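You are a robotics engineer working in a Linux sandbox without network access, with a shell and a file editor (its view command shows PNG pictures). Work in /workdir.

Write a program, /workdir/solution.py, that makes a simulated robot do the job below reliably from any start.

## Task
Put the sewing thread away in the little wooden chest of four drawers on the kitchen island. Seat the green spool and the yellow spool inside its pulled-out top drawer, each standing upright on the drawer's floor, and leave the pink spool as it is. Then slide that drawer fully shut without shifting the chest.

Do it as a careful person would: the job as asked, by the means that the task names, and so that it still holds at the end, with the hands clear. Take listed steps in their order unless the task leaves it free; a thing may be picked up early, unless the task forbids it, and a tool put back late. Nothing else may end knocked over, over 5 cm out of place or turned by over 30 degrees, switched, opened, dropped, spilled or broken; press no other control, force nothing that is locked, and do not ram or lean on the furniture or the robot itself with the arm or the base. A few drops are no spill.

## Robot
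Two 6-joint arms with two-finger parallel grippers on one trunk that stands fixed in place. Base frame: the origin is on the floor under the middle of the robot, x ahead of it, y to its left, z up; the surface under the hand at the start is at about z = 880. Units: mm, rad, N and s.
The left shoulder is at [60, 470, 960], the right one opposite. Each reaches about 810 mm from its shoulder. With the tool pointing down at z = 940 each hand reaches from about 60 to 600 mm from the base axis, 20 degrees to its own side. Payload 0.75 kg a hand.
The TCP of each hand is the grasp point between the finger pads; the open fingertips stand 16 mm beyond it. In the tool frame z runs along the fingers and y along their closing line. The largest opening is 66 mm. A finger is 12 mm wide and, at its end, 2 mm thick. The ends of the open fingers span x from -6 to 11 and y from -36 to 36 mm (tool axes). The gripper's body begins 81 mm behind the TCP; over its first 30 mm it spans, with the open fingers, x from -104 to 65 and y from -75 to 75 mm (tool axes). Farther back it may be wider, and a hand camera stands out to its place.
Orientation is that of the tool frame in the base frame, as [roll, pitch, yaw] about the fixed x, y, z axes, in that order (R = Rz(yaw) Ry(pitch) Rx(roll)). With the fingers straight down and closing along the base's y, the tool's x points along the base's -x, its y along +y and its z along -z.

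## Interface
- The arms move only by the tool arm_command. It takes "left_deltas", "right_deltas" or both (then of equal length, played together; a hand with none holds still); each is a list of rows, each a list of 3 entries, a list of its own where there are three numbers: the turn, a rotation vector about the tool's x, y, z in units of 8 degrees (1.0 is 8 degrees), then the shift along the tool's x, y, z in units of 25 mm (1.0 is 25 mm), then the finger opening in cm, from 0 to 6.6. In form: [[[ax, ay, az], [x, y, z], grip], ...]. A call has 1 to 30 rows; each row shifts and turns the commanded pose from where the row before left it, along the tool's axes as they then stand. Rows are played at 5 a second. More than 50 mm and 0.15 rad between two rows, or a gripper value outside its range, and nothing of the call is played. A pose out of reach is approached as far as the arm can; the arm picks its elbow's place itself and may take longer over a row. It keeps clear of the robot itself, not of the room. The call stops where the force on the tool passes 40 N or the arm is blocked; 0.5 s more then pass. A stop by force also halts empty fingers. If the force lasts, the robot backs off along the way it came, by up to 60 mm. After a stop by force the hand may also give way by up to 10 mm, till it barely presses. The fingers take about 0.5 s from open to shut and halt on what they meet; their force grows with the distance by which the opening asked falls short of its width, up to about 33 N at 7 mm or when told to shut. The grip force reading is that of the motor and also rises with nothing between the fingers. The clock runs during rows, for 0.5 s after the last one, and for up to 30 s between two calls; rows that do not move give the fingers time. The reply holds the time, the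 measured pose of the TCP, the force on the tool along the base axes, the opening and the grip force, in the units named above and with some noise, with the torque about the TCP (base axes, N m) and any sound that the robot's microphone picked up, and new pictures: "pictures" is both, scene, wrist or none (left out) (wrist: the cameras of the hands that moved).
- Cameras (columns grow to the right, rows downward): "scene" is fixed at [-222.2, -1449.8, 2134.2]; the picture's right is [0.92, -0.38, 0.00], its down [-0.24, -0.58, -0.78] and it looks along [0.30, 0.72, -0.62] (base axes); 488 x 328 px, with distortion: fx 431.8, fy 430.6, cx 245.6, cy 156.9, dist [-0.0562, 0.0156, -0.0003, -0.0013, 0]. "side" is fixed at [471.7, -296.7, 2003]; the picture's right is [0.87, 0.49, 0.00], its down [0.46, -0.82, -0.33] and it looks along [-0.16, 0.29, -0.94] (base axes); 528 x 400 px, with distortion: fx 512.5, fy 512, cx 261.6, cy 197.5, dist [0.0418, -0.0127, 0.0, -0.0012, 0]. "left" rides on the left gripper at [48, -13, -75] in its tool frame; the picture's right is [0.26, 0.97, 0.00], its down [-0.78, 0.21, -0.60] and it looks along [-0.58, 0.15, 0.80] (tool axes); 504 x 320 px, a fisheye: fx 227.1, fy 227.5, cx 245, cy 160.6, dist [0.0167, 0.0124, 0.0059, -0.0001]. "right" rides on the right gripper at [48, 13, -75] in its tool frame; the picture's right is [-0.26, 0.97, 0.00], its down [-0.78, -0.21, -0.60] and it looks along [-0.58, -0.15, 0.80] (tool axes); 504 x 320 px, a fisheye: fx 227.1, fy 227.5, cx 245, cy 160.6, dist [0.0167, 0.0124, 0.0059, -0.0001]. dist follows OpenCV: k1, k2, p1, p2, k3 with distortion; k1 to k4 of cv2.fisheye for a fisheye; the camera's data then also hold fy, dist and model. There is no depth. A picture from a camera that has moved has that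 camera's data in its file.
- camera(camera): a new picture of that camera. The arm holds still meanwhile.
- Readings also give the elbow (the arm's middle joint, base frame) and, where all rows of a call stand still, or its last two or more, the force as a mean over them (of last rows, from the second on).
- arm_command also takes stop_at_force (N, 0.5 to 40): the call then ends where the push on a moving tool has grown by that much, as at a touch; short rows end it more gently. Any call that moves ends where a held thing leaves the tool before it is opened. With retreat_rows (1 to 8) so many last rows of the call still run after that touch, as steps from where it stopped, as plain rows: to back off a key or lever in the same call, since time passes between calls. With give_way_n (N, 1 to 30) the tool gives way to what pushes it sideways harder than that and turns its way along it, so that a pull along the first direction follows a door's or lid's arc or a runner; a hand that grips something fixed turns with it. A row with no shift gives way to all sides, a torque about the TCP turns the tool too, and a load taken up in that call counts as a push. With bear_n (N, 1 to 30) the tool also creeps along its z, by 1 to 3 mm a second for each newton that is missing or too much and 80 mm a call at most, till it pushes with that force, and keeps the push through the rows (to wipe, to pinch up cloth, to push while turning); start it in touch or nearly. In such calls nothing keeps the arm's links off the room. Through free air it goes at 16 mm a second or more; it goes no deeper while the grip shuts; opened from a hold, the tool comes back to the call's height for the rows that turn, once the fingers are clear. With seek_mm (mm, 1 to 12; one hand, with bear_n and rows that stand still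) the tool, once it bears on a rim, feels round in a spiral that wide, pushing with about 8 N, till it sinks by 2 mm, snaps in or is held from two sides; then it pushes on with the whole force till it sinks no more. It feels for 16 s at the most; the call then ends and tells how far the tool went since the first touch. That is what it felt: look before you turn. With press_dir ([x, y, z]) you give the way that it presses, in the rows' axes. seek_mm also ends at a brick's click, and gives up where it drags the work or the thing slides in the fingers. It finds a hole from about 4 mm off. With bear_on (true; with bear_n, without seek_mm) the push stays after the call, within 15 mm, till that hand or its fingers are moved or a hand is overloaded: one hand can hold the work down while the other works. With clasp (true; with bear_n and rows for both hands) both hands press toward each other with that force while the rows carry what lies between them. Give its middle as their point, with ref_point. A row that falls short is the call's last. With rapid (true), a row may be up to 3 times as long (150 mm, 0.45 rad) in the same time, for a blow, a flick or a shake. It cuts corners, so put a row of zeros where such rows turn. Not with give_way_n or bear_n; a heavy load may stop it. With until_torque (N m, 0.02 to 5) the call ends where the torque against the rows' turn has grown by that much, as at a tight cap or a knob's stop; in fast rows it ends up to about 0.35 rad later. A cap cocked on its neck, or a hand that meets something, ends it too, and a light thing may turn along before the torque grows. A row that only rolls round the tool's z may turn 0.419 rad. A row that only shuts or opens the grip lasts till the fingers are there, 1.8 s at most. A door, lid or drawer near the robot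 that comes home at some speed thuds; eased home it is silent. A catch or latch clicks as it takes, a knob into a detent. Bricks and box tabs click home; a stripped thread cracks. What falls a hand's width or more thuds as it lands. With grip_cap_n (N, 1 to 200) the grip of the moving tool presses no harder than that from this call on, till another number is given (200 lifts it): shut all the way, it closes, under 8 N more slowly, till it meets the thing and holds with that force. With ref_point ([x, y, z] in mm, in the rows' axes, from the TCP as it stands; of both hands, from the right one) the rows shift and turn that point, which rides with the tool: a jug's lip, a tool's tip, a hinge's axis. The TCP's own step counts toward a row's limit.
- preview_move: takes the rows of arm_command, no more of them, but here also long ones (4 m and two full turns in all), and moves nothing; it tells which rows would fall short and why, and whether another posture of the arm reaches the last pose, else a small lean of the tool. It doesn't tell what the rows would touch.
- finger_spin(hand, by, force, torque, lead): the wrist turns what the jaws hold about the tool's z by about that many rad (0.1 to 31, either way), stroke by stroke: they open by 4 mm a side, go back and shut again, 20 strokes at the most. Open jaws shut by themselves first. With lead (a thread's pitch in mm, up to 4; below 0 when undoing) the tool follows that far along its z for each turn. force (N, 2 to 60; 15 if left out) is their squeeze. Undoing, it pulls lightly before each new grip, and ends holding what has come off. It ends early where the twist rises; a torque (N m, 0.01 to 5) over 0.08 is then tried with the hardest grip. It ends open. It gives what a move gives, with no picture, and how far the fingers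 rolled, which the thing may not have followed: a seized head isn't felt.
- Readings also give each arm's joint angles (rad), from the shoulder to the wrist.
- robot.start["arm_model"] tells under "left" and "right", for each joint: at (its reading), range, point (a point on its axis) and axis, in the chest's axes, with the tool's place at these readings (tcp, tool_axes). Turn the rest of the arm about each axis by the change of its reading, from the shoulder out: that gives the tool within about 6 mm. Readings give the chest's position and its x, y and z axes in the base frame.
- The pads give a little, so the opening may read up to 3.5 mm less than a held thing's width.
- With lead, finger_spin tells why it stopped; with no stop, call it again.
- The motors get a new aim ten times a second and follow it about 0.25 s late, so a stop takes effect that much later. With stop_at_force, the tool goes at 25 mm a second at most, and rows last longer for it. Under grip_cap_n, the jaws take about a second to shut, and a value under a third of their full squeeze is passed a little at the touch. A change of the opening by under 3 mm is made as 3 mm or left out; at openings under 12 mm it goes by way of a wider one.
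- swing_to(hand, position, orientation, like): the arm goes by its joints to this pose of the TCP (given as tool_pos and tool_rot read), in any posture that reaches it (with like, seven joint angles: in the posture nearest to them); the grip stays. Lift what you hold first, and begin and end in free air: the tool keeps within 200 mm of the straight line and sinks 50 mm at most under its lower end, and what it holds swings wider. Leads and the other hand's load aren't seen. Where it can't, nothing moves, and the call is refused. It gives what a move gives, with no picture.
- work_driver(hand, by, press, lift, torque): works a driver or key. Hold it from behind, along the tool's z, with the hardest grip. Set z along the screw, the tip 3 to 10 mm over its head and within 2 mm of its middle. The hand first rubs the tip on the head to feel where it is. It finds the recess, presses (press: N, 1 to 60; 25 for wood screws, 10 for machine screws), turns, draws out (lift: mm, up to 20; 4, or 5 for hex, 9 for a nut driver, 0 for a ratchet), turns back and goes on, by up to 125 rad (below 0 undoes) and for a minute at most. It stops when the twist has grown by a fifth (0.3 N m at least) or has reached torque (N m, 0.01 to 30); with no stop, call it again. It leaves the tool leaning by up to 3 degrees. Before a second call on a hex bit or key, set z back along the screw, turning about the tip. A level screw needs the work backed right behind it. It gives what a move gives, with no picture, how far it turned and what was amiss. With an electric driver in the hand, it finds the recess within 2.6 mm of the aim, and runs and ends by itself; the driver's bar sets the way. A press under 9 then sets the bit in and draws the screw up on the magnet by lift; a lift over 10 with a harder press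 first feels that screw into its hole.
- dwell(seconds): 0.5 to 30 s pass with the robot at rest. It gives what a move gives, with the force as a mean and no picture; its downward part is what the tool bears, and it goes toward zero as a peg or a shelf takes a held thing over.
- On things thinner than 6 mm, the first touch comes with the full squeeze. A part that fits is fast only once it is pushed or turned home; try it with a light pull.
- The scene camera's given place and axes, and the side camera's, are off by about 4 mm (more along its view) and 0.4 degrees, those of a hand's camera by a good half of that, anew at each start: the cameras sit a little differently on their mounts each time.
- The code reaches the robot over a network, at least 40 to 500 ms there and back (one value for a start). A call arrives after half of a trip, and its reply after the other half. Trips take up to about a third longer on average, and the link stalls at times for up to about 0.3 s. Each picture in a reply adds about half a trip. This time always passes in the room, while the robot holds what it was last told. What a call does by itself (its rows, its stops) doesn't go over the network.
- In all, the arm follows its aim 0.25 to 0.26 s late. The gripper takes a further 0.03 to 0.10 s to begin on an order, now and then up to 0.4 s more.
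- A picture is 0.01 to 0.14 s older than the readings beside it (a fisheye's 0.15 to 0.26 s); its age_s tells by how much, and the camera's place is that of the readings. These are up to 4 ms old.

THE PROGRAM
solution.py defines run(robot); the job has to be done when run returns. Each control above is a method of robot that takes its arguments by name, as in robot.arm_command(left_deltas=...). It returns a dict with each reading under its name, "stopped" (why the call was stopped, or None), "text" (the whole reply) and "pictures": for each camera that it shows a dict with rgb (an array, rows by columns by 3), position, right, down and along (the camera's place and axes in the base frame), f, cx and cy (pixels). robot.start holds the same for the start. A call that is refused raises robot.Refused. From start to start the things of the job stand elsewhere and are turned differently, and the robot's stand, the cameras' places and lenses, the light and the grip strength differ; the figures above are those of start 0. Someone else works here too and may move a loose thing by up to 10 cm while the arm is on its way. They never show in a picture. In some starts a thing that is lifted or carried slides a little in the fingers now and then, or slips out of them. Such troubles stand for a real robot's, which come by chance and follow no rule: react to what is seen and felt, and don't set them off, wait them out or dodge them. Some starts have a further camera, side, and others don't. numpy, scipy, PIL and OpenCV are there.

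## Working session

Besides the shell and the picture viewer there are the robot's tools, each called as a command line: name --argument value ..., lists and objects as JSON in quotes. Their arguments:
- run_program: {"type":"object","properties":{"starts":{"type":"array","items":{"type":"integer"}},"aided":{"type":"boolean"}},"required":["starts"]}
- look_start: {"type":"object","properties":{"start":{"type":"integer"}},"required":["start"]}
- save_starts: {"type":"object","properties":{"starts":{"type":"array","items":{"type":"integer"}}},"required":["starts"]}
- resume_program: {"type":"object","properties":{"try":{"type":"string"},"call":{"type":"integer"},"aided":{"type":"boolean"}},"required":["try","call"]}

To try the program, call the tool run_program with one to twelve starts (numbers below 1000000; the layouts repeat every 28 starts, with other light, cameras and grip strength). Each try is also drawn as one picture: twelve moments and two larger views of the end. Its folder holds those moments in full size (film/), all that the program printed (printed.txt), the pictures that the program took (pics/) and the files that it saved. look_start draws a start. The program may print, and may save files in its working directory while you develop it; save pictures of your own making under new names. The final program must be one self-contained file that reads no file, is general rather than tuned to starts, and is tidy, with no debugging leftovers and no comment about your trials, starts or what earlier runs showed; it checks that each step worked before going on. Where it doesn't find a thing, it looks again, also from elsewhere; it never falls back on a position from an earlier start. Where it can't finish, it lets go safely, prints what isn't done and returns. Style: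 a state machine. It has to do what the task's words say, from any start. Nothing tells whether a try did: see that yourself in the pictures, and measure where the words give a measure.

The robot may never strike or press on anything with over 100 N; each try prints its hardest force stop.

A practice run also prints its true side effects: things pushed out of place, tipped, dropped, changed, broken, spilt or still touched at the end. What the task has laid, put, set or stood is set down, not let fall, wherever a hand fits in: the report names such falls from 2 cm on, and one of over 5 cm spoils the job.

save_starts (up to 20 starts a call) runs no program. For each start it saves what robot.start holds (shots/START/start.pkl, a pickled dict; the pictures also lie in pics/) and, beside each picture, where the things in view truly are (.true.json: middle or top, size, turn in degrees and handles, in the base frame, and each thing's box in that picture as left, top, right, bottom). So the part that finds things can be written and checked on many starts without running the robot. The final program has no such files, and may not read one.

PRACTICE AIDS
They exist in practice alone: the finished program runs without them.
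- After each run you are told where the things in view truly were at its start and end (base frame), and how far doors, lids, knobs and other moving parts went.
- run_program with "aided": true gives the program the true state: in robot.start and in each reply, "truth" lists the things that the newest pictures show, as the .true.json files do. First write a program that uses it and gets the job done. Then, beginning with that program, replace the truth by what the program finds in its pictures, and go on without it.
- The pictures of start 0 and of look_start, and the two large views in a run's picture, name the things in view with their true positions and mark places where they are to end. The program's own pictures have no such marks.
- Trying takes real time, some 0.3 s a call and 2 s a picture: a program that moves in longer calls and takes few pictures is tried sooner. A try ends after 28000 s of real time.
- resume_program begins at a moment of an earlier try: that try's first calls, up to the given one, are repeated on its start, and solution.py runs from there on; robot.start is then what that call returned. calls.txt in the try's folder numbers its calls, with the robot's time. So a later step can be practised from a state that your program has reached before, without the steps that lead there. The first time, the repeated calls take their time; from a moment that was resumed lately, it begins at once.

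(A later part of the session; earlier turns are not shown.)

```bash
cd /workdir && cat src/d_view.py src/e_world.py
```

```text
# -------------------------------------------------------------------------- pictures and edge fits

FIELD_OF_VIEW = 1.17
# Sharp edges of a finger that its camera sees: two ends, and the way to the bright side.
FINGER_EDGES = np.array([[[9.28, 4.01, 13.54], [16.6, 18.02, -21.4], [1, 0, 0.5]],
                         [[-1.65, 0.02, 13.2], [-18.2, 4.47, -33.58], [-1, 0, 0]],
                         [[2.02, -0.27, 16.17], [7.03, -0.22, 16.29], [0, 0, 1]]])


def blank(mask, pixels):
    cv2.fillConvexPoly(mask, cv2.convexHull(np.round(pixels).reshape(-1, 2).astype(np.int32)), 0)


def shrunk(mask, margin):
    return cv2.erode(mask, np.ones((2 * margin + 1,) * 2, np.uint8), borderType=cv2.BORDER_CONSTANT, borderValue=0)


class View:
    """A picture from a hand's fisheye camera; `camera` is that camera's pose once it is known."""

    def __init__(self, picture, mount, opening, held=None):
        self.focal = np.array([picture["f"], picture["fy"]])
        self.centre = np.array([picture["cx"], picture["cy"]])
        self.distortion = np.r_[np.asarray(picture["dist"])[::-1], 1]
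        self.rgb = picture["rgb"].astype(np.float32)
        self.brightness = cv2.GaussianBlur(self.rgb @ np.float32([0.25, 0.35, 0.4]), (0, 0), 0.6) + 20
        self.mount, self.opening, self.camera, self.slide = mount, opening, None, None
        self.shows_chest = self.lacks_chest = False
        self.free = np.zeros(self.brightness.shape, np.uint8)
        cv2.circle(self.free, tuple(self.centre.astype(int).tolist()), int(self.focal[0] * FIELD_OF_VIEW), 1, -1)
        for finger in self.project(mount, finger_outline(opening, 12.0)):
            for pair in zip(finger, finger[1:]):
                blank(self.free, np.concatenate(pair))
        self.backdrop = shrunk(self.free, 5)
        if held is not None:
            blank(self.backdrop, self.project(mount, apply(held, 1.2 * SPOOL_RINGS)))

    def pixels(self, local):
        radius = length(local[..., :2]) + 1e-9
        angle = np.arctan2(radius, local[..., 2])
        scale = angle * np.polyval(self.distortion, angle**2) / radius
        return local[..., :2] * scale[..., None] * self.focal + self.centre

    def project(self, camera, points):
        return self.pixels((points - camera[:3, 3]) @ camera[:3, :3])

    def rays(self, pixels):
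        flat = (pixels - self.centre) / self.focal
        angle = length(flat)
        for _ in range(5):
            angle = length(flat) / np.polyval(self.distortion, angle**2)
        local = np.concatenate([unit(flat) * np.sin(angle)[..., None], np.cos(angle)[..., None]], -1)
        return local @ self.camera[:3, :3].T

    def edge_pixels(self, camera, edges):
        """Where edges lie in the picture, their directions and their normals to the bright side."""
        pixels = self.project(camera, edges.points)
        along = unit(self.project(camera, edges.points + 0.5 * edges.tangents) - pixels)
        normals = along[:, ::-1] * [-1, 1]
        bright = self.project(camera, edges.points + 0.5 * edges.to_bright) - pixels
        return pixels, along, normals * np.sign((normals * bright).sum(1))[:, None]

    def nearest_steps(self, pixels, along, normals, radius):
        """How far along each normal the likeliest rise in brightness lies, and its height."""
        offsets = np.arange(-radius - 1, radius + 1.01, 0.5)
        probes = pixels[:, None] + normals[:, None] * offsets[:, None] + np.multiply.outer([-1, 0, 1], along)[:, :, None]
        profiles = map_coordinates(self.brightness, [probes[..., 1], probes[..., 0]], order=1, mode="nearest").mean(0)
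        rises = (profiles[:, 2:] - profiles[:, :-2]) / profiles.mean(1, keepdims=True)
        before, here, after, offsets = rises[:, :-2], rises[:, 1:-1], rises[:, 2:], offsets[2:-2]
        peaks = (here >= after) & (here > before) & (here > 0.025)
        merits = peaks * np.minimum(here, 0.15) * np.exp(-((offsets / radius) ** 2))
        best = np.arange(len(pixels)), merits.argmax(1)
        bend = np.minimum(before[best] - 2 * here[best] + after[best], -1e-6)
        refined = offsets[best[1]] + 0.25 * np.clip((before[best] - after[best]) / bend, -1, 1)
        return refined, here[best] * peaks[best]


def look_up(image, pixels):
    index = np.round(pixels).astype(int)
    return image[..., index[..., 1].clip(0, image.shape[-2] - 1), index[..., 0].clip(0, image.shape[-1] - 1)]


@dataclass
class Fit:
    camera: np.ndarray
    slide: float
    information: np.ndarray  # on the camera's turn and shift and on the slide, per square pixel
    matched: int
    expected: int

    @property
    def merit(self):
        return self.matched - 0.4 * self.expected

    @property
    def sound(self):
        return self.matched >= 30 and self.matched >= 0.45 * self.expected


def fit_edges(view, edges_from, free, start, guess, covariance, radii):
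    """Move a camera pose and the drawer's slide from the start until the edges lie on the picture's.

    Start and guess are (camera, slide); the guess holds the fit as firmly as its covariance says.
    """
    (camera, slide), stiffness = start, np.linalg.inv(covariance)
    for radius in radii:
        edges = edges_from(slide, camera[:3, 3])
        pixels, along, normals = view.edge_pixels(camera, edges)
        shown = look_up(free, pixels) > 0
        if shown.sum() < 15:
            return Fit(*guess, np.zeros((7, 7)), 0, 0)
        strides = normals * edges.coarseness[:, None]
        offsets, heights = view.nearest_steps(pixels[shown], along[shown], strides[shown], radius)
        slopes = [((view.project(nudged(camera, step), edges.points) - pixels) * normals).sum(1) / step.sum()
                  for step in np.diag([1e-4] * 3 + [1e-2] * 3)]
        slopes = (np.stack(slopes + [slopes[3] * edges.slides]) / edges.coarseness).T[shown]
        pull, step = stiffness @ np.r_[difference(guess[0], camera), guess[1] - slide], np.zeros(7)
        for _ in range(6):
            misses = offsets - slopes @ step
            weights = np.minimum(heights / 0.1, 1) / (1 + (misses / (0.3 * radius)) ** 2) ** 2
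            information = slopes.T @ (slopes * weights[:, None])
            step = np.linalg.solve(information + stiffness, slopes.T @ (weights * offsets) + pull)
        camera, slide = nudged(camera, step), max(slide + step[6], -1.5)
    matched = (np.abs(offsets - slopes @ step) < 0.9) & (heights > 0.04)
    return Fit(camera, slide, information, int(matched.sum()), len(matched))


def measure_mount(view):
    """The camera's true pose on its hand, from the edges of the open fingers."""
    parts = []
    for (first, last, to_bright), mirror in product(FINGER_EDGES, ([1, 1, 1], [1, -1, 1])):
        points = np.linspace(first, last, int(length(last - first) / 3) + 3) + [0, view.opening / 2, 0]
        parts += [np.array([point, unit(last - first), to_bright]) * mirror for point in points]
    edges = Edges(*np.swapaxes(parts, 0, 1), np.zeros(len(parts)), np.ones(len(parts)))
    guess, covariance = (view.mount, 0.0), np.diag([0.003] * 3 + [2.0] * 4) ** 2
    fit = fit_edges(view, lambda *_: edges, np.ones_like(view.free), guess, guess, covariance, (16, 12, 8, 4, 3, 2))
    return fit.camera if fit.sound else None


def search_chest(view, guesses, covariance, seeds=6):
    """Fit the chest from poor guesses: try many poses about each, then refine the likeliest."""
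    smooth, free = cv2.GaussianBlur(np.log(view.brightness), (0, 0), 0.8), view.backdrop
    dx, dy = (cv2.Sobel(smooth, cv2.CV_32F, *order) / 0.48 for order in ((1, 0), (0, 1)))
    angles = np.arange(16)[:, None, None] * np.pi / 8
    evidence = dx * np.cos(angles) + dy * np.sin(angles) - 1.5 * np.abs(dy * np.cos(angles) - dx * np.sin(angles))
    evidence = np.stack([cv2.GaussianBlur(cv2.dilate(layer, np.ones((5, 5), np.uint8)), (0, 0), 2.0)
                         for layer in np.clip(evidence, 0, 1)])
    evidence, random = (evidence - 0.4) * free, np.random.default_rng(0)

    def likeliest(start, spread, count):
        camera, slide = start
        edges = visible_edges(slide, camera[:3, 3], 8.0)
        normals = view.edge_pixels(camera, edges)[2]
        layers = np.round(np.arctan2(normals[:, 1], normals[:, 0]) * 8 / np.pi).astype(int) % 16
        steps = spread * random.multivariate_normal(np.zeros(7), covariance, count)
        steps[:, 6] = np.maximum(steps[:, 6], -slide)
        points = edges.points - steps[:, 6, None, None] * np.outer(edges.slides, [1, 0, 0])
        local = (points - (camera[:3, 3] + steps[:, None, 3:6])) @ (turn(steps[:, :3]) @ camera[:3, :3])
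        index = np.round(view.pixels(local.astype(np.float32))).astype(int).clip(0, np.array(free.shape[::-1]) - 1)
        scores = evidence[layers, index[..., 1], index[..., 0]].sum(1)
        return [(scores[i], (nudged(camera, steps[i]), slide + steps[i, 6])) for i in np.argsort(-scores)[:seeds]]

    found = [(*best, guess) for guess in guesses for best in likeliest(guess, 1.0, max(600, 5000 // len(guesses)))]
    fits = []
    for _, start, guess in sorted(found, key=lambda entry: -entry[0])[:seeds]:
        start = likeliest(start, 0.35, 1000)[0][1]
        fits.append(fit_edges(view, visible_edges, free, start, guess, covariance, (6, 4, 3, 2, 2)))
    return max(fits, key=lambda fit: fit.merit)
# ------------------------------------------------------------- where the chest and the hands are

TABLE_Z = 880.0
OFFSET_SPREAD = np.radians([1.5, 1.5, 2.0, 2.5, 3.0, 3.0])
PLAY_SPREAD = np.radians([0.22, 0.3, 0.38, 0.6, 0.6, 0.6])
CHEST_SPREAD = np.array([25.0, 25.0, 4.0, 0.12])
EDGE_NOISE, SURPRISE_COST = 3.0, 3.0
FIT_FLOOR = np.diag([0.002] * 3 + [0.5] * 3 + [0.3]) ** 2
CHEST_GUESSES = list(product(range(330, 571, 60), range(-180, 181, 60), (-0.3, 0.0, 0.3)))


class Calibration:
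    """A Kalman filter of the chest's place and of what each joint's reading is off by.

    Its state is the chest's x, y, z and yaw in the base frame, the drawer's slide, and for each
    arm six steady offsets and six of play, which fade and are renewed as that arm moves.
    """

    STEADY = {"left": slice(5, 11), "right": slice(17, 23)}
    PLAY = {"left": slice(11, 17), "right": slice(23, 29)}

    def __init__(self):
        x, y, yaw = np.mean(CHEST_GUESSES, 0)
        self.state = np.r_[x, y, TABLE_Z, yaw, FULL_SLIDE, np.zeros(24)]
        self.covariance = np.diag(np.r_[CHEST_SPREAD, 4.0, np.tile(np.r_[OFFSET_SPREAD, PLAY_SPREAD], 2)] ** 2)
        self.chest_found = False

    @property
    def chest(self):
        return pose(rot_z(self.state[3]), self.state[:3])

    @property
    def slide(self):
        return self.state[4]

    def offsets(self, hand):
        return self.state[self.STEADY[hand]] + self.state[self.PLAY[hand]]

    def tool(self, hand, joints):
        return inverse(self.chest) @ forward_kinematics(hand, joints + self.offsets(hand))

    def joints(self, hand, tool):
        return inverse_kinematics(hand, self.chest @ tool) - self.offsets(hand)

    def arm_moved(self, hand, change):
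        kept, play = np.exp(-length(change) / 0.5), self.PLAY[hand]
        self.state[play] *= kept
        self.covariance[play] *= kept
        self.covariance[:, play] *= kept
        self.covariance[play, play] += np.diag((1 - kept**2) * PLAY_SPREAD**2)

    def drawer_pushed(self, distance, doubt):
        """Expect the drawer farther in by that distance, and allow for the chest having gone along."""
        self.state[4] = max(self.slide - distance, 0)
        self.covariance[:5, :5] += np.diag([0.7, 0.3, 0, 0.003, doubt]) ** 2

    def forget_chest(self):
        self.covariance[:5, :5] += np.diag(np.r_[CHEST_SPREAD * [1, 1, 0, 1], 10.0] ** 2)
        self.chest_found = False

    def linearised(self, hand, joints, mount):
        """The expected (camera, slide), how it changes with the state, and its covariance."""
        state, camera = self.state, self.tool(hand, joints) @ mount
        slopes = np.zeros((7, len(state)))
        for i, step in enumerate(1e-5 * np.eye(len(state))):
            self.state = state + step
            slopes[:6, i] = difference(self.tool(hand, joints) @ mount, camera) / 1e-5
        self.state, slopes[6, 4] = state, 1
        return (camera, self.slide), slopes, slopes @ self.covariance @ slopes.T + FIT_FLOOR

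    def find_chest(self, view, hand, joints):
        """Search the whole work area in a picture; the best place becomes the state's."""
        lens = forward_kinematics(hand, joints + self.offsets(hand)) @ view.mount
        places = [pose(rot_z(yaw), [x, y, self.state[2]]) for x, y, yaw in CHEST_GUESSES]
        self.state[[0, 1, 3]] = np.mean(CHEST_GUESSES, 0)
        covariance = self.linearised(hand, joints, view.mount)[2]
        fit = search_chest(view, [(inverse(place) @ lens, self.slide) for place in places], covariance, 10)
        place = lens @ inverse(fit.camera)
        self.state[[0, 1, 3]] = *place[:2, 3], np.arctan2(place[1, 0], place[0, 0])
        return fit

    def observe(self, view, hand, joints):
        """Fit the chest in a picture, learn from it and give the view its camera's pose."""
        first = None if self.chest_found else self.find_chest(view, hand, joints)
        guess, slopes, covariance = self.linearised(hand, joints, view.mount)

        def surprise(fit):
            return np.r_[difference(fit.camera, guess[0]), fit.slide - guess[1]]

        def worth(fit):
            return fit.merit - SURPRISE_COST * surprise(fit) @ np.linalg.solve(covariance, surprise(fit))

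        start = (first.camera, first.slide) if first else guess
        best = fit_edges(view, visible_edges, view.backdrop, start, guess, covariance, (8, 6, 4, 3, 2, 2))
        if best.matched < 0.7 * best.expected or np.trace(covariance[:3, :3]) > 0.03**2:
            best = max(best, search_chest(view, [guess], covariance, 4), key=worth)
        enough = self.chest_found or best.matched > max(150, 0.6 * best.expected)
        view.shows_chest = best.sound and enough and worth(best) > -20
        view.lacks_chest = best.expected > 150 and best.matched < 0.35 * best.expected
        if view.shows_chest:
            noise = np.linalg.inv(best.information / EDGE_NOISE**2 + 1e-6 * np.linalg.inv(covariance))
            gain = self.covariance @ slopes.T @ np.linalg.inv(covariance + noise)
            self.state = self.state + gain @ surprise(best)
            self.covariance = self.covariance - gain @ slopes @ self.covariance
            self.chest_found = True
        view.camera, view.slide = self.tool(hand, joints) @ view.mount, self.slide
```

```bash
cd /workdir && cat src/f_spool.py src/g_plan.py
```

```text
# ------------------------------------------------------------------------------- seeing the spools

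SPOOL_RADIUS, SPOOL_HALF, THREAD_RADIUS, THREAD_HALF, RIM_HALF, BORE_RADIUS = 14.0, 21.5, 12.0, 15.8, 17.8, 3.2
SEATED_Z = DRAWER_FLOOR + SPOOL_HALF
CIRCLE = np.array([[np.cos(a), np.sin(a), 0] for a in np.linspace(0, 2 * np.pi, 24, endpoint=False)])
# Thread, inner and outer rim of the flange, and bore, at each end of a spool.
SPOOL_RINGS = np.array([[CIRCLE * radius + end * height * UP for radius, height in (
    (THREAD_RADIUS, THREAD_HALF), (SPOOL_RADIUS, RIM_HALF), (SPOOL_RADIUS, SPOOL_HALF),
    (BORE_RADIUS, SPOOL_HALF))] for end in (-1, 1)])
PATCH, FINE = 64, 4
GOOD_OVERLAP, BORE_CREDIT, BORE_CONTRAST, SEATED_CONTRAST = 0.55, 0.25, 0.2, 0.28
HELD_SPREADS = (0.03, 0.3, 0, 6, 1, 6)


@dataclass
class Sighting:
    """A spool as fitted to a picture. Its pose has the origin in its middle and z along its axis."""
    pose: np.ndarray
    overlap: float
    misfit: float


def thread_colour(view, colour):
    """From 0 to 1, how much each pixel looks like thread of that colour."""
    smooth = cv2.GaussianBlur(view.rgb, (0, 0), 0.7)
    red, green, blue = np.moveaxis(np.log(smooth + 5), -1, 0)
    to_green, from_blue = green - red, green - blue
    if colour == "green":
        shade = np.clip((90 - smooth[..., 0]) / 40, 0, 1)  # there the light comes off the wood and is browner
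        strength = (np.minimum(to_green + 0.12 * shade, from_blue - 0.15 * shade) - 0.08) / 0.2
    elif colour == "yellow":
        strength = (from_blue + 2 * np.minimum(to_green, -0.1) - 6 * np.maximum(to_green, 0) - 0.53) / 0.35
    else:
        strength = (-to_green - np.maximum(from_blue, 0) - 0.16) / 0.15
    return np.clip(strength + 0.5, 0, 1) * (view.free > 0)


class Patch:
    """The part of a picture about a spool, enlarged or shrunk to a set size."""

    def __init__(self, view, thread, centre):
        self.view, distance = view, length(centre - view.camera[:3, 3])
        self.scale = view.focal[0] * 2 * np.arctan(38 / distance) / PATCH
        self.corner = view.project(view.camera, centre) - self.scale * (PATCH - 1) / 2
        pixels = (self.corner + self.scale * np.stack(np.meshgrid(*[np.arange(PATCH)] * 2), -1)).astype(np.float32)
        thread, brightness, free = (cv2.remap(image.astype(np.float32), pixels, None, cv2.INTER_LINEAR)
                                    for image in (thread, np.log(view.brightness), shrunk(view.free, 2)))
        depth = cast_rays(chest_boxes(view.slide), view.camera[:3, 3], view.rays(pixels.reshape(-1, 2)))[0]
        clear = cv2.erode((depth.reshape(PATCH, PATCH) > distance - 18).astype(np.uint8), np.ones((3, 3), np.uint8))
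        dark = cv2.morphologyEx(brightness, cv2.MORPH_BLACKHAT, cv2.getStructuringElement(cv2.MORPH_ELLIPSE, (13, 13)))
        self.free, self.shown = free > 0.99, (free > 0.99) & (clear > 0)
        self.thread, self.bore = (cv2.GaussianBlur(image, (0, 0), 1.0) for image in (thread, np.clip(dark / 0.6, 0, 1)))

    def render(self, spool):
        """How much of each pixel is thread, bore and end face, were the spool at that pose."""
        pixels = self.view.project(self.view.camera, apply(spool, SPOOL_RINGS))
        rings = np.round(16 * (FINE * ((pixels - self.corner) / self.scale + 0.5) - 0.5)).astype(np.int32)
        canvas = np.zeros((PATCH * FINE, PATCH * FINE, 3), np.uint8)
        height = apply(inverse(spool), self.view.camera[:3, 3])[2]
        near = rings[int(height > 0)]
        for shape, value, least in ((rings[:, 0], (255, 0, 0), 0), (near[1:3], (0, 0, 0), THREAD_HALF),
                                    (near[2], (0, 0, 255), SPOOL_HALF), (near[3], (0, 255, 255), SPOOL_HALF)):
            if abs(height) >= least:
                cv2.fillConvexPoly(canvas, cv2.convexHull(shape.reshape(-1, 2)), value, shift=4)
        small = cv2.resize(canvas, (PATCH, PATCH), interpolation=cv2.INTER_AREA).astype(np.float32) / 255
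        return np.moveaxis(cv2.GaussianBlur(small, (0, 0), 1.0 + 0.5 / self.scale), -1, 0)

    def centred(self, spool):
        """The spool, slid sideways until the middle of its thread is the middle of the patch."""
        for _ in range(2):
            thread = self.render(spool)[0] * self.shown
            if thread.sum() > 10:
                middles = np.array([center_of_mass(thread)[::-1], [(PATCH - 1) / 2] * 2])
                rays = self.view.rays(self.corner + self.scale * middles)
                drawn, seen = rays / np.minimum(rays[:, 2:], -0.2) * (spool[2, 3] - self.view.camera[2, 3])
                spool = shifted(spool, (seen - drawn) * [1, 1, 0])
        return spool

    def fit(self, guess, axes, spreads, rounds=8):
        """Fit a spool that may turn about and shift along the axes as far as the spreads say."""
        loose = np.nonzero(spreads)[0]
        moves = (np.kron(np.eye(2), axes) * spreads).T[loose]
        probes = np.array([0.04] * 3 + [0.7] * 3)[loose] / np.array(spreads)[loose]
        amounts = np.zeros(len(loose))
        for _ in range(rounds):
            thread, bore, face = self.render(nudged(guess, amounts @ moves))
            weights = np.stack([self.shown, self.shown * (face > 0.9)]) / 2.0
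            misses = (np.stack([self.thread - thread, self.bore - bore]) * weights).ravel()
            slopes = np.array([((self.render(nudged(guess, (amounts + probe) @ moves))
                                 - self.render(nudged(guess, (amounts - probe) @ moves)))[:2] * weights).ravel()
                               / (2 * probe.sum()) for probe in np.diag(probes)])
            step = np.linalg.solve(slopes @ slopes.T + np.eye(len(loose)), slopes @ misses - amounts)
            amounts += step / max(1, np.abs(step / probes).max() / 8)
            if np.abs(step / probes).max() < 0.15:
                break
        spool = nudged(guess, amounts @ moves)
        thread, bore, face = self.render(spool)
        around = cv2.dilate(thread + face, np.ones((13, 13), np.uint8)) > 0.3
        union = np.maximum(thread * self.shown, self.thread * self.free)[around].sum()
        overlap = np.minimum(thread, self.thread)[self.shown].sum() / max(union, 60.0)
        stray_bore = np.abs(self.bore - bore)[self.shown & (bore > 0.3)].sum()
        return Sighting(spool, overlap, 1 - overlap + stray_bore / max(union, 60.0))


def could_rest(point, level, slide):
    """Tells whether a spool could rest at that level with its middle over the point."""
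    x, y = point[:2]
    on_chest = -4 < x < CHEST_DEPTH + 4 and abs(y) < CHEST_HALF_WIDTH + 4
    if level == DRAWER_FLOOR:
        return -slide < x < DRAWER_LENGTH - slide and abs(y - DRAWER_Y) < DRAWER_INSIDE
    return on_chest if level == CHEST_HEIGHT else not on_chest and -170 < x < 215 and abs(y) < 500


def find_spool(view, colour):
    """The best sighting of a spool that stands or lies on the table, in the drawer or on the chest."""
    thread, eye, sightings = thread_colour(view, colour), view.camera[:3, 3], []
    _, _, stats, middles = cv2.connectedComponentsWithStats((thread > 0.5).astype(np.uint8))
    for area, middle in sorted(zip(stats[1:, cv2.CC_STAT_AREA], middles[1:].tolist()), reverse=True)[:14]:
        ray = view.rays(np.array(middle))
        for level in (0.0, DRAWER_FLOOR, CHEST_HEIGHT):
            distance = (level + 18 - eye[2]) / min(ray[2], -0.05)
            centre = eye + ray * distance
            size = area * (distance / view.focal[0]) ** 2
            if distance < 40 or area < 12 or not 40 < size < 1900 or not could_rest(centre, level, view.slide):
                continue
            patch = Patch(view, thread, centre)
            standing = pose(np.eye(3), [*centre[:2], level + SPOOL_HALF])
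            fit = patch.fit(patch.centred(standing), np.eye(3), [0, 0, 0, 30, 30, 0.7])
            credit = BORE_CREDIT * (find_by_bore(view, fit.pose, BORE_CONTRAST, 4.0) is not None)
            sightings.append(Sighting(fit.pose, fit.overlap + credit, fit.misfit - credit))
            if sightings[-1].misfit > 0.2:
                for yaw in np.arange(4) * np.pi / 4:
                    lying = pose(rot_z(yaw) @ rot_y(np.pi / 2), [*centre[:2], level + SPOOL_RADIUS])
                    sightings.append(patch.fit(patch.centred(lying), np.eye(3), [0, 0, 1, 30, 30, 0.7], 6))
                    sightings[-1].misfit += distance / 2500
    best = min(sightings, key=lambda sighting: sighting.misfit, default=None)
    return best if best and best.overlap > GOOD_OVERLAP else None


def find_held_spool(view, colour, expected):
    """The sighting of a spool between the fingers, where it may have slid or swung from the expected pose."""
    patch, axes = Patch(view, thread_colour(view, colour), expected[:3, 3]), (view.camera @ inverse(view.mount))[:3, :3]
    best = patch.fit(expected, axes, HELD_SPREADS)
    if best.misfit > 0.25:
        for swing, drop in product((-0.7, -0.35, 0, 0.35, 0.7), (-8, 0, 8)):
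            start = nudged(expected, np.r_[swing * axes[:, 1], drop * axes[:, 2]])
            sighting = patch.fit(start, axes, HELD_SPREADS)
            best = sighting if sighting.misfit < best.misfit - 0.05 else best
    return best if best.overlap > GOOD_OVERLAP else None


def find_by_bore(view, spool, least_contrast, leeway=10.0):
    """The spool, slid across its axis so that the bore in its upper face lies on the picture's.

    The face shows well even in the drawer's shade, where the thread loses its colour.
    """
    marks = np.arange(-leeway - 12, leeway + 12.1, 0.5)
    plane = np.stack(np.meshgrid(marks, marks, [SPOOL_HALF]), -1)[:, :, 0]
    pixels = view.project(view.camera, apply(spool, plane)).astype(np.float32)
    face = cv2.remap(view.brightness, pixels, None, cv2.INTER_LINEAR, borderMode=cv2.BORDER_REPLICATE)
    x, y = np.mgrid[-11:11.1:0.5, -11:11.1:0.5]
    radius, sector = np.hypot(x, y), np.round(np.arctan2(y, x) * 4 / np.pi) % 8
    kernels = [radius < BORE_RADIUS] + [(radius > 5) & (radius < 11) & (sector == k) for k in range(8)]
    bore, *rim = (cv2.filter2D(face, -1, kernel / kernel.sum()) for kernel in kernels)
    likely = (length(plane[..., :2]) < leeway) & (look_up(view.free, pixels) > 0)
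    contrast = np.log(np.min(rim, 0) / bore) * likely
    if contrast.max() < least_contrast:
        return None
    middle = np.average(plane, (0, 1), np.dstack([np.maximum(contrast - 0.7 * contrast.max(), 0)] * 3))
    return spool @ pose(np.eye(3), middle * [1, 1, 0])
# ------------------------------------------------------------------------------------- planning

AMPLE_ROOM, LEAST_ROOM = 12.0, 3.0
GRASP_OPENING, RELEASE_OPENING = 44.0, 37.0
PAD = np.array([3.5, 0.0, 8.0])  # the spot between the finger pads that takes a spool's axis
GRASP_ABOVE_MIDDLE = 11.0
FRONT_RESERVE = 62.0  # how far behind the drawer's front the first spool should stand
STANDING_TILTS, LYING_TILTS = range(0, 46, 5), range(-50, 61, 5)
DETOUR_COST = 3.0  # the room that is worth setting a spool down and taking it anew
STANDOFF, CRUISE_Z = 45.0, CHEST_HEIGHT + 20
STAGING_SPOTS = ((-80, 220), (-80, -210), (-100, -100), (-30, 260))


@dataclass
class Hold:
    """How a hand holds a spool: the tool's tilt that stands it upright, and its middle in the tool frame."""
    tilt: float
    middle: np.ndarray

    @property
    def pose(self):
        return pose(leaning(0, self.tilt).T, self.middle)

    def tool(self, heading, centre, lying=False):
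        axes = leaning(heading, self.tilt - np.copysign(90, self.tilt) * lying)
        return pose(axes, centre - axes @ self.middle)


@dataclass
class Place:
    """A tool pose that takes or leaves a spool, the room about the hand there, and its worth."""
    heading: float
    centre: np.ndarray
    lying: bool
    room: float
    worth: float


def best_of(options):
    return max(filter(None, options), key=lambda option: option.worth, default=None)


def is_lying(spool):
    return abs(spool[2, 2]) < 0.7


def standing_hold(tilt):
    return Hold(tilt, PAD - GRASP_ABOVE_MIDDLE * leaning(0, tilt)[2])


def hand_points(opening, hold=None, resting=True):
    """Points on a hand and its spool in the tool frame, and which of them may rest on a support."""
    points = np.concatenate([finger_outline(opening).reshape(-1, 3), BODY_POINTS])
    load = apply(hold.pose, SPOOL_RINGS[:, 2, ::2]).reshape(-1, 3) if hold else np.zeros((0, 3))
    return np.concatenate([points, load]), resting & (np.arange(len(points) + len(load)) >= len(points))


class Planner:
    """Finds tool poses and paths that one arm can reach and that keep clear of chest and spools."""

    def __init__(self, calibration, hand, spools):
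        self.calibration, self.hand, self.spools = calibration, hand, list(spools)
        self.boxes = chest_boxes(calibration.slide)
        self.shoulder = apply(inverse(calibration.chest), SHOULDERS[hand])

    def room(self, tools, body):
        """The least gap between the hand and its surroundings at each pose, up to an ample one."""
        (points, resting), tools = body, np.asarray(tools)
        points = points @ tools[:, :3, :3].transpose(0, 2, 1) + tools[:, None, :3, 3]
        points[:, resting, 2] += AMPLE_ROOM
        gaps = points[..., 2].min(1, initial=AMPLE_ROOM)
        lowest, highest = points.min(0) - AMPLE_ROOM, points.max(0) + AMPLE_ROOM

        def near(low, high):
            return points[:, np.all((lowest < high) & (highest > low), 1)]

        for box in self.boxes:
            close = near(box.low, box.high)
            gaps = np.minimum(gaps, length(close - close.clip(box.low, box.high)).min(1, initial=1e6))
        for spool in self.spools:
            local = apply(inverse(spool), near(spool[:3, 3] - 26, spool[:3, 3] + 26))
            outside = np.maximum([length(local[..., :2]) - SPOOL_RADIUS, np.abs(local[..., 2]) - SPOOL_HALF], 0)
            gaps = np.minimum(gaps, np.hypot(*outside).min(1, initial=1e6))
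        return gaps

    def spare_reach(self, tool):
        return FULL_STRETCH - length(tool[..., :3, 3] - WRIST_TO_TCP * tool[..., :3, 2] - self.shoulder)

    def reaches(self, tool):
        joints = self.calibration.joints(self.hand, tool)
        return self.spare_reach(tool) > -0.5 and np.all((JOINT_RANGES[0] < joints) & (joints < JOINT_RANGES[1]))

    def leaned(self, tool):
        """The tool, leaned about its TCP as far as it takes to bring the wrist within reach."""
        outward = tool[:3, 3] - self.shoulder
        allowed = (outward @ outward + WRIST_TO_TCP**2 - FULL_STRETCH**2) / (2 * WRIST_TO_TCP * length(outward))
        excess = np.arccos(np.clip(unit(outward) @ tool[:3, 2], -1, 1)) - np.arccos(np.clip(allowed, -1, 1))
        return pose(turn(max(excess, 0) * unit(np.cross(tool[:3, 2], outward))) @ tool[:3, :3], tool[:3, 3])

    def line(self, start, end):
        step = difference(end, start)
        count = int(length(step[3:]) / 8) + 1
        return [self.leaned(nudged(start, step * share)) for share in np.linspace(0, 1, count + 1)[1:]]

    def sweep(self, start, end):
        """The poses on the way between two, when all joints move evenly."""
        first, last = (self.calibration.joints(self.hand, tool) for tool in (start, end))
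        count = int(np.abs(last - first).max() / 0.02) + 1
        return [self.calibration.tool(self.hand, joints) for joints in np.linspace(first, last, count + 1)[1:]]

    def way_out(self, tool, body):
        """The roomiest way up from a pose: first a draw back within the fingers' plane, then straight up."""
        back = unit(np.cross(UP, tool[:3, 1]))
        back = back * (1 if back @ tool[:3, 2] < 0 else -1)
        rise = CRUISE_Z - apply(tool, body[0])[:, 2].min()
        ways = []
        for draw in (0, 15, 30, 50, 70) if rise > 0 else ():
            corner = shifted(tool, draw * back + min(STANDOFF, rise) * UP)
            legs = self.line(tool, corner), self.line(corner, shifted(corner, max(rise - STANDOFF, 0) * UP))
            ways.append((self.room(legs[0] + legs[1], body).min() + self.room(legs[1], body).min() - draw / 25, legs))
        return max(ways, key=lambda way: way[0])[1] if ways else ([tool], [tool])

    def route(self, start, end, body):
        """A clear path between two poses: direct if there is room, or else over the chest."""
        direct, ends = self.sweep(start, end), self.room([start, end], body).min()
        if self.room(direct, body).min() > ends - 1:
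            return direct
        rise, fall = (sum(self.way_out(tool, body), []) for tool in (start, end))
        paths = []
        for extra in (0, 15, 30, 60):
            tops = [self.leaned(shifted(way[-1], extra * UP)) for way in (rise, fall)]
            paths.append(rise + self.sweep(rise[-1], tops[0]) + self.sweep(*tops)
                         + self.sweep(tops[1], fall[-1]) + fall[::-1] + [end])
            if self.room(paths[-1], body).min() > ends - 1:
                break
        return max(paths, key=lambda path: self.room(path, body).min())

    def places(self, hold, headings, centres, lying, body, favour=0.0):
        """For each heading that can be reached, the best of the given spots for a spool so held."""
        centres, found = np.array(centres, float), []
        for heading in headings:
            tools = np.tile(hold.tool(heading, np.zeros(3), lying), (len(centres), 1, 1))
            tools[:, :3, 3] += centres
            near = np.nonzero(self.spare_reach(tools) > 0)[0]
            if len(near) and self.reaches(tools[near[0]]):
                rooms = self.room(tools[near], body)
                stretch = np.maximum(1 - self.spare_reach(tools[near]) / 15, 0)
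                worths = rooms - stretch + np.broadcast_to(favour, len(centres))[near]
                best = near[worths.argmax()]
                wrist = self.calibration.joints(self.hand, tools[best])[[3, 5]]
                found.append(Place(heading, centres[best], lying, rooms[worths.argmax()], worths.max() - length(wrist)))
        return best_of(place for place in found if place.room > LEAST_ROOM)

    def drawer_place(self, hold, last):
        """The best spot in the open drawer; unless it is the last spool, one that leaves room for another."""
        slide, margin = self.calibration.slide, SPOOL_RADIUS + 5
        spots = np.array([[x, y, SEATED_Z] for x in np.arange(-slide + margin, -margin, 4)
                          for y in np.arange(-DRAWER_INSIDE + margin + 2, DRAWER_INSIDE - margin, 4) + DRAWER_Y])
        favour = 0.0 if last else 0.5 * np.minimum(spots[:, 0] + slide - FRONT_RESERVE, 0)
        return self.places(hold, range(-100, 101, 10), spots, False, hand_points(RELEASE_OPENING, hold), favour)

    def table_place(self, hold, spots):
        """The best of the given spots on the table; the spool is stood there if it can be, or else laid."""
        body = hand_points(GRASP_OPENING, hold)
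        for lying, height in ((False, SPOOL_HALF), (True, SPOOL_RADIUS)):
            place = self.places(hold, range(-180, 180, 15), [[x, y, height] for x, y in spots], lying, body)
            if place:
                return place
        return None

    def grasp(self, spool, tilt):
        """The best way to take a spool with the tool at that tilt, as (hold, place)."""
        if is_lying(spool):
            along = np.degrees(np.arctan2(spool[1, 2], spool[0, 2]))
            hold, headings = Hold(tilt - np.copysign(90, tilt), PAD), (along, along + 180)
        else:
            hold, headings = standing_hold(tilt), range(-180, 180, 10)
        own_side = (spool[1, 3] > 0) == (self.hand == "left")
        return hold, self.places(hold, headings, [spool[:3, 3]], is_lying(spool), hand_points(GRASP_OPENING),
                                 0.0 if own_side else -2.0)


@dataclass
class Plan:
    hand: str
    hold: Hold
    take: Place
    staging: tuple  # the spot on the table that the spool goes to first, if any
    worth: float


def plan_transfer(calibration, spool, others, last, detour_cost):
    """Choose the hand and the grasp that leave most room both in taking a spool and in seating it.

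    Where no grasp serves well for both, the spool is first moved to a clear spot on the table.
    """
    planners = [Planner(calibration, hand, others) for hand in HANDS]
    seats = {(planner, tilt): planner.drawer_place(standing_hold(tilt), last)
             for planner, tilt in product(planners, STANDING_TILTS)}

    def together(first, second):
        return min(first.worth, second.worth) + 0.1 * (first.worth + second.worth - 2 * AMPLE_ROOM)

    def direct(start):
        options = [(planner.hand, *planner.grasp(start, tilt), seat) for (planner, tilt), seat in seats.items() if seat]
        return best_of(Plan(hand, hold, take, None, together(take, seat)) for hand, hold, take, seat in options if take)

    plans = [None if is_lying(spool) else direct(spool)]
    if not plans[0] or plans[0].worth < AMPLE_ROOM - detour_cost - 1:
        grasps = [(planner, *planner.grasp(spool, tilt))
                  for planner, tilt in product(planners, LYING_TILTS if is_lying(spool) else STANDING_TILTS)]
        for spot in STAGING_SPOTS:
            onward = direct(pose(np.eye(3), [*spot, SPOOL_HALF]))
            for planner, hold, take in grasps if onward else ():
                place = take and planner.table_place(hold, [spot])
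                if place:
                    cost = detour_cost + 20 * place.lying + length(place.centre - take.centre) / 500
                    worth = min(together(take, place), onward.worth) + 0.1 * (together(take, place) - AMPLE_ROOM)
                    plans.append(Plan(planner.hand, hold, take, spot, worth - cost))
    return best_of(plans)
```

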